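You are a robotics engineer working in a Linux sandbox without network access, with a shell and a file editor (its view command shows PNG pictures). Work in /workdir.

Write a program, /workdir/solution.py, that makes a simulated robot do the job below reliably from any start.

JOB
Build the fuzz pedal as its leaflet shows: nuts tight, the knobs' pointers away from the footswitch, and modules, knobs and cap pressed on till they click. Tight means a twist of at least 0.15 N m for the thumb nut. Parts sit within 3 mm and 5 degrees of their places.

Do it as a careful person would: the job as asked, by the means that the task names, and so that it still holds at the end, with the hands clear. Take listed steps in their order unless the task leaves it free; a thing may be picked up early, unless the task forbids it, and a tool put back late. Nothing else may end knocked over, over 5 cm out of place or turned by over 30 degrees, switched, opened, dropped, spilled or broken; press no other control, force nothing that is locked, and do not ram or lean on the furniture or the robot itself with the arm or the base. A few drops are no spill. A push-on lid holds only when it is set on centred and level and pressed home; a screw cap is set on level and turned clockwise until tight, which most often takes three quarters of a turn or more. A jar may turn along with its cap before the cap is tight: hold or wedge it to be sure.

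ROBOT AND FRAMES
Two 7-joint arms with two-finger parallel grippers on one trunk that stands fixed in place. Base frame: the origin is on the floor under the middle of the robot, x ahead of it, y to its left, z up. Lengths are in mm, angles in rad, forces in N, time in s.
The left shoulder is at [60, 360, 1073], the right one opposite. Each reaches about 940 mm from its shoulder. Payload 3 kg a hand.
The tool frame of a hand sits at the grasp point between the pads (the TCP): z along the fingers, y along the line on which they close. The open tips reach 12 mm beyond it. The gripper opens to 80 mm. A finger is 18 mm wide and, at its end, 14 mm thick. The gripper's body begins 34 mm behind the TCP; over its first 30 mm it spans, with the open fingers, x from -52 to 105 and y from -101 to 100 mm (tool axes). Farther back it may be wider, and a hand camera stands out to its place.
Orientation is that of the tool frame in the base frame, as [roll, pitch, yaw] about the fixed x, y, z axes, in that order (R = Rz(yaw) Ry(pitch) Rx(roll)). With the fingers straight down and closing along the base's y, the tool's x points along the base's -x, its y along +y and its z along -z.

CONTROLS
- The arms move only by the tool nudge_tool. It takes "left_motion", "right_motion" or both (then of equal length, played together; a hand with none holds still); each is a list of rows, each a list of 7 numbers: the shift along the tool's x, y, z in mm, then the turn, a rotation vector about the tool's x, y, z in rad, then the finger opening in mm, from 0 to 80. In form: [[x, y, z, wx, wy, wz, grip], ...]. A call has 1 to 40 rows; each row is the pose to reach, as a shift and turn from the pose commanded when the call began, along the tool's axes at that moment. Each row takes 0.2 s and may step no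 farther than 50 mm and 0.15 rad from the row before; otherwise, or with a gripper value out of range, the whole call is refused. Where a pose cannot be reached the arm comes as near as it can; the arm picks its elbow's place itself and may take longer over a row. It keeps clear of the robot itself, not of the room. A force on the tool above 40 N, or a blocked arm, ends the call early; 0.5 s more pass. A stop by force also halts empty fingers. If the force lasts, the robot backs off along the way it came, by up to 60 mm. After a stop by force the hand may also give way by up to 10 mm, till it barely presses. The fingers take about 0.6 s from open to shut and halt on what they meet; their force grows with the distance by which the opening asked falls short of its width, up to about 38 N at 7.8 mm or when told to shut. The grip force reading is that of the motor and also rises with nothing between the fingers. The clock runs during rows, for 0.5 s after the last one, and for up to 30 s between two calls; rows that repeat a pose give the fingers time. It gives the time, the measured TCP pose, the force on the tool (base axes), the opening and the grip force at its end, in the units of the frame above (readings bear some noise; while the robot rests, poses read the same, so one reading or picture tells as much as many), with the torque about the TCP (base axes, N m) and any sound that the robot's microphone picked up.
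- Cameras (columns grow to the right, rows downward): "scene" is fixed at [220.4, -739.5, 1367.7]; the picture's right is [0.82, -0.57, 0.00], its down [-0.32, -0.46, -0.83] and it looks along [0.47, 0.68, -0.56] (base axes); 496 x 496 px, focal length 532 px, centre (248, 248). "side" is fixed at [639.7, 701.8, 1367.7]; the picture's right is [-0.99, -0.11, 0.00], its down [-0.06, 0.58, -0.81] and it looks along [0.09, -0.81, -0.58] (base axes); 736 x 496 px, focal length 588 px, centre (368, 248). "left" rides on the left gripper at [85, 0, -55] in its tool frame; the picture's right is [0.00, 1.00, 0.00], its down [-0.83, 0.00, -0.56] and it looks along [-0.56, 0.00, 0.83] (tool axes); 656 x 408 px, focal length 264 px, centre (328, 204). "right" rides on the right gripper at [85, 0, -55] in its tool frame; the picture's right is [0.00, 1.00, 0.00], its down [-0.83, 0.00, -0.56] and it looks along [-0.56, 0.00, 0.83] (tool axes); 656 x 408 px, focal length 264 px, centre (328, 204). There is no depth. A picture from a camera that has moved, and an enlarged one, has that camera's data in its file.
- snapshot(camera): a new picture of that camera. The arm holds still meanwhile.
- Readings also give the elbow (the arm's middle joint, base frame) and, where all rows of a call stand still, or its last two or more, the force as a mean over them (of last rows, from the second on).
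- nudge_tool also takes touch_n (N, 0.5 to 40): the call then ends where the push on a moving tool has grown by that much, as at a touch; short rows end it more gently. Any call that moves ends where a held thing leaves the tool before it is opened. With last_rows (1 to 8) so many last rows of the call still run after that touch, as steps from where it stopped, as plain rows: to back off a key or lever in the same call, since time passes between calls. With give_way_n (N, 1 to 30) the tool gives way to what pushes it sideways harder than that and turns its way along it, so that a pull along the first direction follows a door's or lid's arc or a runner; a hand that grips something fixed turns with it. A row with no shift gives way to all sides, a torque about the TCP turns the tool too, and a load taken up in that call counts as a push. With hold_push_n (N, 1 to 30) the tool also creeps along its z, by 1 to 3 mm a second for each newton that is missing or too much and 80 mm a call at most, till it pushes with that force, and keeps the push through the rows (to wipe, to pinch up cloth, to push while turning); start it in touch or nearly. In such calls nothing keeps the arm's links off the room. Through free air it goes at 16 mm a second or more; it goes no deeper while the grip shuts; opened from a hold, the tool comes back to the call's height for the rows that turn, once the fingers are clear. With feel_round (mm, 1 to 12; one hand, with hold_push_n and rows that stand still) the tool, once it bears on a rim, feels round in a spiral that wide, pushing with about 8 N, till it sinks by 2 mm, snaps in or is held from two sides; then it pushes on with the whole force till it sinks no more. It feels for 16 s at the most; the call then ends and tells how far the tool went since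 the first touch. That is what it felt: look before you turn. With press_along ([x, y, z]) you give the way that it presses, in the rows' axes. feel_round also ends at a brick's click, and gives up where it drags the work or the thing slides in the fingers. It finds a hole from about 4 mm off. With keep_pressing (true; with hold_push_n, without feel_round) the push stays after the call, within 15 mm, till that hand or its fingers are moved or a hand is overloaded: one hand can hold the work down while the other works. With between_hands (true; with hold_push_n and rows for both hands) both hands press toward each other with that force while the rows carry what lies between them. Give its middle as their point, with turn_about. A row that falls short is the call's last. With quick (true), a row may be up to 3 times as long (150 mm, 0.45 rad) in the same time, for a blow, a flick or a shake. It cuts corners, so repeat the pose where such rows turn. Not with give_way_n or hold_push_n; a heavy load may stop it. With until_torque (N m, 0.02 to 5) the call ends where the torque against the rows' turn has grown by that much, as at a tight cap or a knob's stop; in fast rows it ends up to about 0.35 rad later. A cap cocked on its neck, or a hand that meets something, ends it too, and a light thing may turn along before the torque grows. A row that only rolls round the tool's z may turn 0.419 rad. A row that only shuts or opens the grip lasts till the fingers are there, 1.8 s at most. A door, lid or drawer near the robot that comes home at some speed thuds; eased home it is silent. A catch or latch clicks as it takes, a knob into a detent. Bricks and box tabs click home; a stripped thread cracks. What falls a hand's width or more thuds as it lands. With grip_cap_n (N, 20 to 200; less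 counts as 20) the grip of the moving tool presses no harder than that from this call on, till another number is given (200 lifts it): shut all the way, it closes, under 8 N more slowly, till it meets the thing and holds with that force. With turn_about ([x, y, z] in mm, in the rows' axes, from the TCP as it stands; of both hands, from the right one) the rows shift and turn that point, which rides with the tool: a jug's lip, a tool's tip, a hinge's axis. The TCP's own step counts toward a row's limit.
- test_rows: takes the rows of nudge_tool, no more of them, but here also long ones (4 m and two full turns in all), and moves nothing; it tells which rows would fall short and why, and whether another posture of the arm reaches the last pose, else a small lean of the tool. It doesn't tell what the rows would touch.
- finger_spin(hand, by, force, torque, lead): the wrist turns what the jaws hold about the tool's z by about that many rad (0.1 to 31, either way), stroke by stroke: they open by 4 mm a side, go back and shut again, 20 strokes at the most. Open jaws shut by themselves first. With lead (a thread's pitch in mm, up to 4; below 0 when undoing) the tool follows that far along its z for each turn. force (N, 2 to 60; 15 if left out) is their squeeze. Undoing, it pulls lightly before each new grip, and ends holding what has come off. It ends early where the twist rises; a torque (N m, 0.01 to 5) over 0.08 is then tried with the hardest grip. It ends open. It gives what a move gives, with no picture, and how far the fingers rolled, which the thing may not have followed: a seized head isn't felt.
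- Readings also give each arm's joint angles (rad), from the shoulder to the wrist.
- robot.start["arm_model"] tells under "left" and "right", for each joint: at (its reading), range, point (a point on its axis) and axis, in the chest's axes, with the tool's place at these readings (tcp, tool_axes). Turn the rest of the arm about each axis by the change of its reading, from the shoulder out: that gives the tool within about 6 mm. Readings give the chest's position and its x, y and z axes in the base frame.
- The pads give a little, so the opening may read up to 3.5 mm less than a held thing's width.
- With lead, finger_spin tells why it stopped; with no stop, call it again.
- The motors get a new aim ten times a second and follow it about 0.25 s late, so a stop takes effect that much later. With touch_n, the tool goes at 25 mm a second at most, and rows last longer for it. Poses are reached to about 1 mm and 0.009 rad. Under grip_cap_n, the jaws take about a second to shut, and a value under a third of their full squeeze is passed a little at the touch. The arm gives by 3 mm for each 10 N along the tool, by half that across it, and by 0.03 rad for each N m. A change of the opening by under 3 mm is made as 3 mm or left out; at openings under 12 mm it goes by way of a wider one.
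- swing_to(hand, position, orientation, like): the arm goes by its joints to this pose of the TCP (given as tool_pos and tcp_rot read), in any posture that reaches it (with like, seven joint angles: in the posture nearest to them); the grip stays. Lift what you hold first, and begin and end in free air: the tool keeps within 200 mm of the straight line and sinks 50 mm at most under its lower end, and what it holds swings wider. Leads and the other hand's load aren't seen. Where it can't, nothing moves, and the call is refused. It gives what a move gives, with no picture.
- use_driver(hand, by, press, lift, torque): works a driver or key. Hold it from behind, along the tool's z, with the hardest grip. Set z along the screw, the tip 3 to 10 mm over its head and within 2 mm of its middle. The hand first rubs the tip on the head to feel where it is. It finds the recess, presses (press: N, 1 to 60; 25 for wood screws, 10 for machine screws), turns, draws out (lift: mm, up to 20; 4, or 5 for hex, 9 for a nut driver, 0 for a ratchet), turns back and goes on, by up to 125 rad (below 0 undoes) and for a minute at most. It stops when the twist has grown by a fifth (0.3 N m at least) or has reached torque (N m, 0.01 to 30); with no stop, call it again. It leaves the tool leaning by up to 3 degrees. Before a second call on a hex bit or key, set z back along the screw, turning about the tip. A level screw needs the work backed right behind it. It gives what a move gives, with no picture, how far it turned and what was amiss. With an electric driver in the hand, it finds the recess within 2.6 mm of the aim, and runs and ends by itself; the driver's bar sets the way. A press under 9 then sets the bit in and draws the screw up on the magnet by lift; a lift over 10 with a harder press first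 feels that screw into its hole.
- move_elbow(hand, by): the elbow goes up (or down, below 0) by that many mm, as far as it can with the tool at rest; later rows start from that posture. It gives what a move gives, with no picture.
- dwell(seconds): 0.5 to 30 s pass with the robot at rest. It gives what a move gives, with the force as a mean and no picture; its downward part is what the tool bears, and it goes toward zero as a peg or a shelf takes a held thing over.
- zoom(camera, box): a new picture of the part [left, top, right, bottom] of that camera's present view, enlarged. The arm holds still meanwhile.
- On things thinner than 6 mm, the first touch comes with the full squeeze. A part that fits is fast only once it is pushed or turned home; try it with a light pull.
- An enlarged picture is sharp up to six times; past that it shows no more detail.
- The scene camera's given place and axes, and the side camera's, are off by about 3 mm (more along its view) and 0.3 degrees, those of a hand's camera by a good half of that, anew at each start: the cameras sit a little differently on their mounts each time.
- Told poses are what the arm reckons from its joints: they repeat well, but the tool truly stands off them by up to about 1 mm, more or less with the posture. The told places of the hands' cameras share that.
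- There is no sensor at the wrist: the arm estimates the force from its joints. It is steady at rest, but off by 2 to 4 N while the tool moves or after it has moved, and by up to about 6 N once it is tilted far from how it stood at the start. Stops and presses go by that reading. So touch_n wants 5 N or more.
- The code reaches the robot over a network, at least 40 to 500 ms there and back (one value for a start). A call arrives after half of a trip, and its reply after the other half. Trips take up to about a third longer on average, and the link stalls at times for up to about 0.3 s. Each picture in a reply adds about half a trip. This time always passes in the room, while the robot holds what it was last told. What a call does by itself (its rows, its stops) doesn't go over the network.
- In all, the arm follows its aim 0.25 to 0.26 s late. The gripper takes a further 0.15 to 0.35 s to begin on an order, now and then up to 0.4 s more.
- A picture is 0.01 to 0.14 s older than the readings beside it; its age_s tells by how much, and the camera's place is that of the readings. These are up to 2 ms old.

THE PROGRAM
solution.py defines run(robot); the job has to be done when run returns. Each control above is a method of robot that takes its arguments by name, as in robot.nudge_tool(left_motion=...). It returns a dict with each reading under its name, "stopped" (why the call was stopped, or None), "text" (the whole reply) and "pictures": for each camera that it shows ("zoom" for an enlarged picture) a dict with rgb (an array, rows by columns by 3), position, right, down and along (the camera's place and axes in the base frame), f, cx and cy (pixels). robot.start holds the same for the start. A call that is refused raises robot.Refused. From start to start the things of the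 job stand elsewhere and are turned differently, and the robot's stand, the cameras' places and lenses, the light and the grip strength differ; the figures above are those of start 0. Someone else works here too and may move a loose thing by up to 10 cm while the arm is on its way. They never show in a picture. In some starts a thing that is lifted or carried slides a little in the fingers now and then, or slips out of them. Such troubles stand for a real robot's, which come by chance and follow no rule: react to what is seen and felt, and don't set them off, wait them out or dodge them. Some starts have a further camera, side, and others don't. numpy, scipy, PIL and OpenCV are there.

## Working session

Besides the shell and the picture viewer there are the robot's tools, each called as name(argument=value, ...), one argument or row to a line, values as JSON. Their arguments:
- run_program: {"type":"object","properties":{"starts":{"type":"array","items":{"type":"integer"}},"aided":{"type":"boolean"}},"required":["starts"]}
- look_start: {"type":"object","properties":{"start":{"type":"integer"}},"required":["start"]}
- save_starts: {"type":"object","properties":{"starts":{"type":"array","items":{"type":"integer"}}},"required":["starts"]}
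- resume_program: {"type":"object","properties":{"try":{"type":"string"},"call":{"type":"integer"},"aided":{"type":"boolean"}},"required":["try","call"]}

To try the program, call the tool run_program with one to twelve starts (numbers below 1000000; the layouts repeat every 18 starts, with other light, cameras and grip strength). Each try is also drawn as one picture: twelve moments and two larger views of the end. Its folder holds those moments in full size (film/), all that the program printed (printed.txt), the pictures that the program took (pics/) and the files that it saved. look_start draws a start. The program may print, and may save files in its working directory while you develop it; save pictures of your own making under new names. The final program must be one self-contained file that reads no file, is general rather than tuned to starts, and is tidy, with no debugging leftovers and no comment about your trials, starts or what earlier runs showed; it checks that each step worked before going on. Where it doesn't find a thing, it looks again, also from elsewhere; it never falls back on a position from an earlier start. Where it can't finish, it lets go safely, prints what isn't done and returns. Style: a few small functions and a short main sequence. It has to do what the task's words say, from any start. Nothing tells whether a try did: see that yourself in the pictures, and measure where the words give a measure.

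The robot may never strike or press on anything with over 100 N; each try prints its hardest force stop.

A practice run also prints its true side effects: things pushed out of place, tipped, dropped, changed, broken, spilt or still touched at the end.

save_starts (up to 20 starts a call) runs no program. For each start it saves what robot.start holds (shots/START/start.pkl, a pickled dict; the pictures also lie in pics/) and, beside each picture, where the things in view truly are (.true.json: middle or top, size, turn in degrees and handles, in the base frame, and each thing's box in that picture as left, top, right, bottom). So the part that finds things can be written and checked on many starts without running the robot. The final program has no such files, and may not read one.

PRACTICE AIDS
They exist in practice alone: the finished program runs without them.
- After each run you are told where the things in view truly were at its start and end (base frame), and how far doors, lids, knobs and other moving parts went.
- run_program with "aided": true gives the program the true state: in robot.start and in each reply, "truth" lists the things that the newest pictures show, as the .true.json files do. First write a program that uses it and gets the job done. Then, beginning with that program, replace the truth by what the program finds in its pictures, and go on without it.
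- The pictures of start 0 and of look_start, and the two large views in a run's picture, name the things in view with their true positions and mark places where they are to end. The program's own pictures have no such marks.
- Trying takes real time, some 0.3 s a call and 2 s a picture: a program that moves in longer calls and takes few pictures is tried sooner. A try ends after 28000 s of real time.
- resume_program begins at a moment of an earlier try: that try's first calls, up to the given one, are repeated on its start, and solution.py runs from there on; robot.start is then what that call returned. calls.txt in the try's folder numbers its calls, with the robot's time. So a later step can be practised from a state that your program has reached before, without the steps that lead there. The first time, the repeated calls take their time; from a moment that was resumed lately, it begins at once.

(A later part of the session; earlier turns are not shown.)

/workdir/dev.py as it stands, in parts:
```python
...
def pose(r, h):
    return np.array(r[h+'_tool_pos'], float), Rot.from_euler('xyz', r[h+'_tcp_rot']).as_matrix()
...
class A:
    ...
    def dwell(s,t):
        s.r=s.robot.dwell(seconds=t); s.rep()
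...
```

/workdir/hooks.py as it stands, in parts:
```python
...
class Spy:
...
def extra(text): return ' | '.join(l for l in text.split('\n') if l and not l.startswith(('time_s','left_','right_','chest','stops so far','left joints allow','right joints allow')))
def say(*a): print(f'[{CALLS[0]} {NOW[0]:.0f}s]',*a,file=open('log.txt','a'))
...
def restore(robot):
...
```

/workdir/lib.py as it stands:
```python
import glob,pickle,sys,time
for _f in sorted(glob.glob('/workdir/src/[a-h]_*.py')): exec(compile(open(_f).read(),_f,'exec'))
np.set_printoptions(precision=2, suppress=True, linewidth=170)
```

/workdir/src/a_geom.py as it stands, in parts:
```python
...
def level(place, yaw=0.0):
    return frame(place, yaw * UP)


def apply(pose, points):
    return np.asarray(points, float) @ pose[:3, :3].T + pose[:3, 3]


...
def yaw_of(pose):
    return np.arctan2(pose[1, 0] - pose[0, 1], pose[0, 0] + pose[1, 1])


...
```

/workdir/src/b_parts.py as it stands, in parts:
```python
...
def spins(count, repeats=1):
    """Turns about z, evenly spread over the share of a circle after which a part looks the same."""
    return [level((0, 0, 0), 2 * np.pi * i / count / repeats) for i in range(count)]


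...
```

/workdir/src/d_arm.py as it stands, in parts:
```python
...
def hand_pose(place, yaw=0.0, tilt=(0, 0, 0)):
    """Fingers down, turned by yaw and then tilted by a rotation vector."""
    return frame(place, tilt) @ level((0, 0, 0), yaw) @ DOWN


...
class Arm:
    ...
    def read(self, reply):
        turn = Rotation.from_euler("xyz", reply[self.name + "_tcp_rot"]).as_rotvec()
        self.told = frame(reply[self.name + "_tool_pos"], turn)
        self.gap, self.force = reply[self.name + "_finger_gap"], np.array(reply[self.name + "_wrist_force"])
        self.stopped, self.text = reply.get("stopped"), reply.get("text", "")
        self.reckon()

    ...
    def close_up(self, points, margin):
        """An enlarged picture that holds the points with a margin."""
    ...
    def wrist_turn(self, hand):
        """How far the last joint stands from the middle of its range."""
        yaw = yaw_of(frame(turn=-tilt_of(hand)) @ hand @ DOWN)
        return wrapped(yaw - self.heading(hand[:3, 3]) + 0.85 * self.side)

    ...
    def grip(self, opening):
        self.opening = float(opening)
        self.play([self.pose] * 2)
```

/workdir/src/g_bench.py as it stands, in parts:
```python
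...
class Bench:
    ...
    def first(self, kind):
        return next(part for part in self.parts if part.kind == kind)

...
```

```bash
cd /workdir && cat > solution.py <<'EOF'
exec(open('/workdir/lib.py').read()); exec(open('/workdir/hooks.py').read())
def tr(name): return [(t['centre'],t['yaw'],t['foot_top_z']) for t in LAST['r'].get('truth',[]) if name in t['name'] and t['centre'][2]>775]
def run(robot):
    robot=Spy(robot); b=restore(robot); L,R=b.arms; LIMIT[0]=110
    arm=b.active; owner=b.first('case'); sh=SHAPES['nut']; seat=owner.pose@level(SEATS['nut'][1][0])
    nut=next(p for p in b.parts if p.kind=='nut' and p.pose[2,3]>780); nut.pose=level((694.19,61.47,790.08),np.radians(-5.1)); nut.mounted=True
    arm.grip(33)
    hands=[hand_pose(nut.pose[:3,3]+17*UP,yaw_of(nut.pose@s)) for s in spins(12)]
    arm.go(min(hands,key=lambda h:abs(arm.wrist_turn(h)-2.2))); arm.grip(0)
    arm.read(robot.nudge_tool(right_motion=[[0,0,6,0,0,0,0]]*3)); say(LAST['r']['right_ft_torque'],arm.force,arm.gap)
    for i in range(3): r=robot.dwell(seconds=1); say(r['right_ft_torque'],r['right_wrist_force'])
    say(r['text'])
    for i in range(22):
        arm.read(robot.nudge_tool(right_motion=[[0,0,0,0,0,0.1,0]]+[[0,0,0,0,0,0.2,0]]*2)); tq=LAST['r']['right_ft_torque']; t=extra(arm.text)
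        t2=robot.dwell(seconds=0.5)['right_ft_torque']
        if i%2: arm.close_up(apply(nut.pose,sh.corners),60)
        say(t,tq[2],t2[2],arm.force,arm.gap,arm.pose[:3,3],f'{arm.wrist_turn(arm.pose):.2f}',tr('nut')+tr('case') if i%2 else '')
        if tq[2]>1.3 or 'crack' in t or arm.wrist_turn(arm.pose)<-2.5: break
EOF
```

```text
(no output)
```

resume_program(
  try="023_start2",
  call=293,
  aided=true,
)

```text
start 2: the program ran to its end; ended at 656 s after 62 calls; force stops 0; side effects: fz nut0 is still touched; picture: runs/026_start2/film.png
truly, at the start (base frame, mm): nine volt battery middle [641.0, 305.0, 757.0], turned 154.0 degrees; circuit board middle [788.0, 346.0, 770.0], turned 110.0 degrees; pedal lid middle [823.0, -259.0, 767.0], turned -90.0 degrees; red clipping module middle [635.0, 156.0, 754.0], turned -32.0 degrees; yellow clipping module middle [751.0, 203.0, 754.0], turned 68.0 degrees; thumb nut middle [684.0, -250.0, 754.0], turned 94.0 degrees; thumb nut middle [620.0, -59.0, 754.0], turned 123.0 degrees; pedal knob middle [610.0, -124.0, 756.0], turned -173.0 degrees; pedal knob middle [719.0, -140.0, 756.0], turned 162.0 degrees; pedal knob middle [734.0, -379.0, 756.0], turned -146.0 degrees; footswitch cap middle [612.0, -351.0, 754.0], turned -56.0 degrees; pedal board middle [753.0, -14.0, 748.0], turned -90.0 degrees; pedal case middle [808.0, -14.0, 776.0], turned -90.0 degrees
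truly, at the end (base frame, mm): circuit board middle [646.0, 25.0, 782.0], turned -143.0 degrees; pedal lid middle [646.0, 26.0, 798.0], turned -143.0 degrees; thumb nut middle [695.0, 61.0, 797.0], turned 11.0 degrees; thumb nut middle [601.0, -84.0, 754.0], turned 101.0 degrees; pedal knob middle [610.0, -124.0, 756.0], turned -173.0 degrees; pedal knob middle [719.0, -140.0, 756.0], turned 162.0 degrees; pedal knob middle [734.0, -379.0, 756.0], turned -146.0 degrees; footswitch cap middle [612.0, -351.0, 754.0], turned -56.0 degrees; pedal case middle [646.0, 27.0, 776.0], turned -143.0 degrees; pedal board middle [753.0, -14.0, 748.0], turned -90.0 degrees; pedal leaflet middle [1084.0, 33.0, 873.0], turned -96.0 degrees
```

```bash
cd /workdir; cut -c1-240 runs/026_start2/log.txt
```

```text
[293 586s] RESTORED /workdir/cp/tight_293_585.8.pkl
[294 588s]     r 2 [694.54  61.38 806.05] e [ 0.1 -0.1  0.1] [ 0. -0. -2.] F [ 0.2 -0.3 -1.9] g 33.0 32.9  
[295 592s]     r 21 [694.34  61.48 806.75] e [ 0.15  0.01 -0.33] [-6. -4. -5.] F [-0.4 -1.5 -0.5] g 33.0 32.9  
[296 594s]     r 2 [694.24  61.38 806.65] e [-0.1 -0.1 -0.1] [ 1.  0. -2.] F [-0.4 -1.9 -0.5] g 0.0 23.6  
[297 595s] [0.08, -0.01, -0.04] [-4.8 -4.9  9.4] 23.6
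[298 597s] [0.11, 0.0, -0.03] [-4.5, -4.9, 9.3]
[299 598s] [0.13, 0.0, -0.03] [-4.4, -4.6, 9.1]
[300 600s] [0.13, 0.0, -0.04] [-4.2, -4.6, 9.2]
[300 600s] time_s: 600.2
left_tool_pos: [541.1, 430.1, 1002.2]
left_tcp_rot: [-3.138, -0.002, 1.939]
left_wrist_force: [-0.5, -1.3, -0.9]
left_mean force: [-0.56, -1.37, -1.06]
left_ft_torque: [0.34, -0.07, -0.14]
left_finger_gap: 19.1
left_grip_force: 0.0
left_joint angles: [-1.775, 0.714, 1.742, 2.311, -0.794, 1.134, -0.771]
left_elbow: [99.9, 568.9, 1320.9]
right_tool_pos: [695.4, 62.1, 806.9]
right_tcp_rot: [3.138, -0.004, 0.431]
right_wrist_force: [-4.2, -4.6, 9.2]
right_mean force: [-4.42, -4.8, 9.34]
right_ft_torque: [0.13, 0.0, -0.04]
right_finger_gap: 23.6
right_grip_force: 49.1
right_joint angles: [0.246, 1.114, 0.548, 1.136, -0.579, 1.035, -2.742]
right_elbow: [354.9, -241.9, 1149.1]
chest position: [-0.1, 0.0, 1073.1]
chest axes: [[1.0, 0.0, 0.0003], [0.0, 1.0, 0.0001], [-0.0003, -0.0001, 1.0]]
stops so far: 1, the hardest at 40 N
[302 603s]  -0.01 -0.02 [-3.7 -2.9  9. ] 23.5 [694.54  61.68 806.25] 1.94 
[305 605s]  0.09 0.08 [-3.  -1.6  9.1] 23.4 [694.68  61.95 805.69] 1.74 [([696.0, 62.0, 797.0], 126.0, [791.0, 804.0]), ([693.0, 2.0, 776.0], -91.0, [748.0, 804.0])]
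[307 608s]  0.03 0.03 [-1.6 -2.5  7.2] 23.3 [694.68  62.05 805.39] 1.54 
[310 610s]  0.22 0.16 [-3.4 -4.9  8.3] 23.3 [694.52  61.73 805.55] 1.34 [([696.0, 62.0, 797.0], 102.0, [791.0, 804.0]), ([693.0, 2.0, 776.0], -91.0, [748.0, 804.0])]
[312 613s]  0.34 0.21 [-2.9 -4.   8. ] 23.3 [694.52  61.83 805.45] 1.14 
[315 615s]  0.49 0.41 [-0.5 -1.7  6.3] 23.4 [694.53  62.05 805.09] 0.94 [([696.0, 63.0, 797.0], 80.0, [791.0, 804.0]), ([693.0, 2.0, 776.0], -91.0, [748.0, 804.0])]
[317 618s]  0.35 0.28 [1.6 0.9 3.3] 24.0 [694.43  62.15 804.19] 0.74 
[320 620s]  0.22 0.15 [-0.8  0.3  4.4] 23.4 [694.44  61.96 803.51] 0.53 [([696.0, 63.0, 797.0], 79.0, [791.0, 804.0]), ([693.0, 2.0, 776.0], -91.0, [748.0, 804.0])]
[322 623s]  0.25 0.17 [ 0.9 -1.2  3.2] 22.3 [694.44  61.86 803.11] 0.34 
[325 626s]  0.63 0.41 [ 0.7 -0.3  3.2] 22.6 [694.52  61.83 803.3 ] 0.15 [([696.0, 63.0, 797.0], 71.0, [791.0, 804.0]), ([693.0, 2.0, 776.0], -91.0, [748.0, 804.0])]
[327 628s]  0.55 0.26 [ 1.  -4.   3.9] 22.8 [695.32  59.93 803.2 ] -0.06 
[330 631s]  0.38 0.23 [ 5.2 -0.5  2.1] 23.8 [695.75  61.24 802.84] -0.26 [([696.0, 60.0, 797.0], 61.0, [791.0, 804.0]), ([685.0, 1.0, 776.0], -98.0, [748.0, 804.0])]
[332 633s]  0.17 0.02 [ 0.2 -2.6  2.8] 23.8 [695.35  60.24 802.84] -0.47 
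[335 636s]  -0.07 -0.07 [ 0.  -1.   2.5] 22.8 [695.56  60.42 802.89] -0.67 [([696.0, 60.0, 797.0], 61.0, [791.0, 804.0]), ([685.0, 1.0, 776.0], -98.0, [748.0, 804.0])]
[337 638s]  0.47 0.27 [-0.8 -3.   5.1] 22.4 [695.26  60.32 802.89] -0.85 
[340 641s]  0.48 0.27 [-1.5 -3.5  2.9] 22.6 [694.7   60.43 802.89] -1.06 [([695.0, 61.0, 797.0], 47.0, [791.0, 804.0]), ([672.0, 5.0, 776.0], -111.0, [748.0, 804.0])]
[342 644s]  0.42 0.18 [ 0.2 -4.   2.8] 22.7 [694.9   59.83 803.09] -1.26 
[345 646s]  0.34 0.3 [ 1.2 -3.8  2.1] 22.9 [694.94  59.34 802.66] -1.46 [([695.0, 60.0, 797.0], 28.0, [791.0, 804.0]), ([656.0, 14.0, 776.0], -128.0, [748.0, 804.0])]
[347 649s]  0.47 0.29 [-1.5 -4.8  3.8] 23.2 [694.54  60.24 802.56] -1.66 
[350 651s]  0.37 0.24 [ 0.4 -2.3  2.9] 23.6 [694.6   60.28 802.51] -1.86 [([695.0, 61.0, 797.0], 11.0, [791.0, 804.0]), ([646.0, 26.0, 776.0], -143.0, [748.0, 804.0])]
[352 654s]  0.34 0.25 [-2.7 -3.9  2.8] 23.9 [694.3   60.38 802.51] -2.06 
[355 656s]  0.01 -0.04 [-3.8 -3.8  3.1] 23.3 [693.69  61.04 802.82] -2.27 [([695.0, 61.0, 797.0], 11.0, [791.0, 804.0]), ([646.0, 27.0, 776.0], -143.0, [748.0, 804.0])]
```

```bash
cd /workdir && cat runs/011_start2/solution.py | tail -30; cat t_survey.py; cat fitdev.py | head -40; ls runs/009_start18 runs/009_start18/pics | head -60 | tr '\n' ' '
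```

```text
exec(open('/workdir/lib.py').read()); exec(open('/workdir/hooks.py').read())
def run(robot):
    robot=Spy(robot); b=Bench(robot); b.survey()
    for a in b.arms: say(a.name,'mount',(inverse(MOUNT)@a.mount)[:3,3],turn_of(inverse(MOUNT)@a.mount)*1000,a.offset,a.twist*1000,a.grey)
    L,R=b.arms; case=b.first('case')
    for arm,xy in ((L,(680,200)),(R,(670,-180))):
        arm.opening=0; g=hand_pose((*xy,748+30),np.pi); b.travel(arm,g); arm.go(g); arm.picture()
        say('offset',arm.offset,arm.twist*1000)
        arm.go(hand_pose((*xy,748+17),np.pi),3); arm.move(hand_pose((*xy,748+3),np.pi),.5,touch_n=6)
        r=robot.dwell(seconds=.5); arm.read(r); say('touch',arm.pose[:3,3],arm.force)
        for i in range(3): arm.play([shifted(arm.pose,-1*UP)]*3)
        arm.go(shifted(arm.pose,30*UP))
    b.route=plan_route(b)
    for p in in_the_way(b,b.route): b.set_aside(p)
    checkpoint(b,'cleared')
    goal=b.route[-1].pose
    plan=b.take(case,lambda:plan_direct(b,case,goal)); arm=plan.arm
    arm.move(goal@inverse(arm.hold),8); b.release(arm); b.route=[]
    arm.go(shifted(arm.pose,60*UP)); b.look(arm,case)
    checkpoint(b,'dragged')
exec(open('/workdir/fitdev.py').read()); exec(open('/workdir/src/e_find.py').read())
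import time
for n in map(int,sys.argv[1:]):
    t0=time.time(); views=stitched(n); T=truth(n)
    mat=find_mat(views); known=[]; line=f'L{n} mat {mat.pose[:3,3].round(0)}'
    for kind in dict.fromkeys(KIT):
        k=KIT.count(kind); got=find_parts(kind,k,views,mat,known); line+=' '+kind[:4]
        for r,p in got[:k]:
            known.append(p); mid=p.middle; ts=[t for t in T if t['kind']==kind]; line+=f' {r:.2f}'
            if not ts: continue
            t=min(ts,key=lambda t:np.linalg.norm(mid-t['centre'])); e=np.linalg.norm((mid-t['centre'])[:2]); dy=(np.degrees(yaw_of(p.pose))-t['yaw']-90+180)%360-180
            ln=np.degrees(lean_of(p.pose))
            if e>6 or abs(ln-t['tilt'])>3 or (kind in('case','lid','board','battery','knob') and abs(dy)>10 and t['tilt']<45): line+=f" BAD(e{e:.0f} dy{dy:.0f} lean{ln:.0f}/{t['tilt']})"
        if len(got)<k: line+=' MISSING'
        line+=f' [{got[k][0]:.2f}]' if len(got)>k else ''
    print(line,f'{time.time()-t0:.0f}s',flush=True)
    pickle.dump((mat.pose,[(p.kind,p.pose) for p in known]),open(f'v/found{n}.pkl','wb'))
    sheet('v/a.png',[draw(v,[(p.shape,p.pose) for p in known+[mat]],1) for v in views],1)
import pickle, sys
from PIL import Image
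exec(open('/workdir/src/a_geom.py').read()); exec(open('/workdir/src/b_parts.py').read()); exec(open('/workdir/src/c_view.py').read())
np.set_printoptions(precision=2, suppress=True, linewidth=170)
_a=np.radians(34.25)
MOUNT=np.eye(4); MOUNT[:3,:3]=np.array([[0,1,0],[-np.cos(_a),0,-np.sin(_a)],[-np.sin(_a),0,np.cos(_a)]]).T; MOUNT[:3,3]=[85,0,-55]
def campose(c):
    T=np.eye(4); T[:3,:3]=Rotation.from_matrix(np.array([c['right'],c['down'],c['along']]).T).as_matrix(); T[:3,3]=c['position']; return T
def draw(view,items,k=1.5):
    im=cv2.resize(view.rgb,None,fx=k,fy=k,interpolation=cv2.INTER_CUBIC)
    for shape,pose in items:
        _,px,n,sharp=view.contours(shape,pose,2/view.scale(pose[:3,3]))
        for p,s in zip(px,sharp):
            cv2.circle(im,tuple(int(round(x)) for x in ((p+0.5)*k-0.5)*16),16,(0,255,255) if s else (255,0,255),-1,cv2.LINE_AA,4)
    return im
def sheet(out,ims,cols):
    h=max(i.shape[0] for i in ims); w=max(i.shape[1] for i in ims); rows=(len(ims)+cols-1)//cols
    M=np.zeros((h*rows,w*cols,3),np.uint8)
    for i,im in enumerate(ims): M[i//cols*h:i//cols*h+im.shape[0],i%cols*w:i%cols*w+im.shape[1]]=im
    Image.fromarray(M).save(out)
def load(s,name,run='007'):
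    return [c for c in pickle.load(open(f'/workdir/runs/{run}_start{s}/data.pkl','rb')) if c['name']==name]
def survey(n):
    D=pickle.load(open(f'/workdir/runs/{"009" if n<9 else "010"}_start{n+18}/data.pkl','rb'))
    for c in D: c['rgb']=cv2.imdecode(c['rgb'],1)
    return D
import json, glob
KIND={'nine volt battery':'battery','circuit board':'board','pedal lid':'lid','red clipping module':'red','yellow clipping module':'yellow','thumb nut':'nut','pedal knob':'knob','footswitch cap':'cap','pedal board':'mat','pedal case':'case'}
def truth(n):
    out=[]
    for f in sorted(glob.glob(f'/workdir/shots/{n}/pics/*.true.json')):
        for t in json.load(open(f))['things']:
            k=KIND.get(t['name'])
            if k and not any(o['kind']==k and np.linalg.norm(np.subtract(o['centre'],t['centre']))<3 for o in out): out.append(dict(t,kind=k))
    return out

def mkview(c,grey=np.array([60.,60,48]),pose=None): return View(c['rgb'],c['f'],(c['cx']-.5,c['cy']-.5),campose(c) if pose is None else pose,grey)
def stitched(n):
    D=survey(n); out=[]
    for h in ('left','right'):
runs/009_start18: calls.txt data.pkl film film.png pics printed.txt solution.py  runs/009_start18/pics: 000_left.json 000_left.png 000_right.json 000_right.png 000_scene.json 000_scene.png 000_side.json 000_side.png 003_zoom.json 003_zoom.png 009_zoom.json 009_zoom.png 015_left.json 015_left.png 016_zoom.json 016_zoom.png 017_zoom.json 017_zoom.png 018_zoom.json 018_zoom.png 019_zoom.json 019_zoom.png 022_right.json 022_right.png 023_zoom.json 023_zoom.png 024_zoom.json 024_zoom.png 025_zoom.json 025_zoom.png 026_zoom.json 026_zoom.png 
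```

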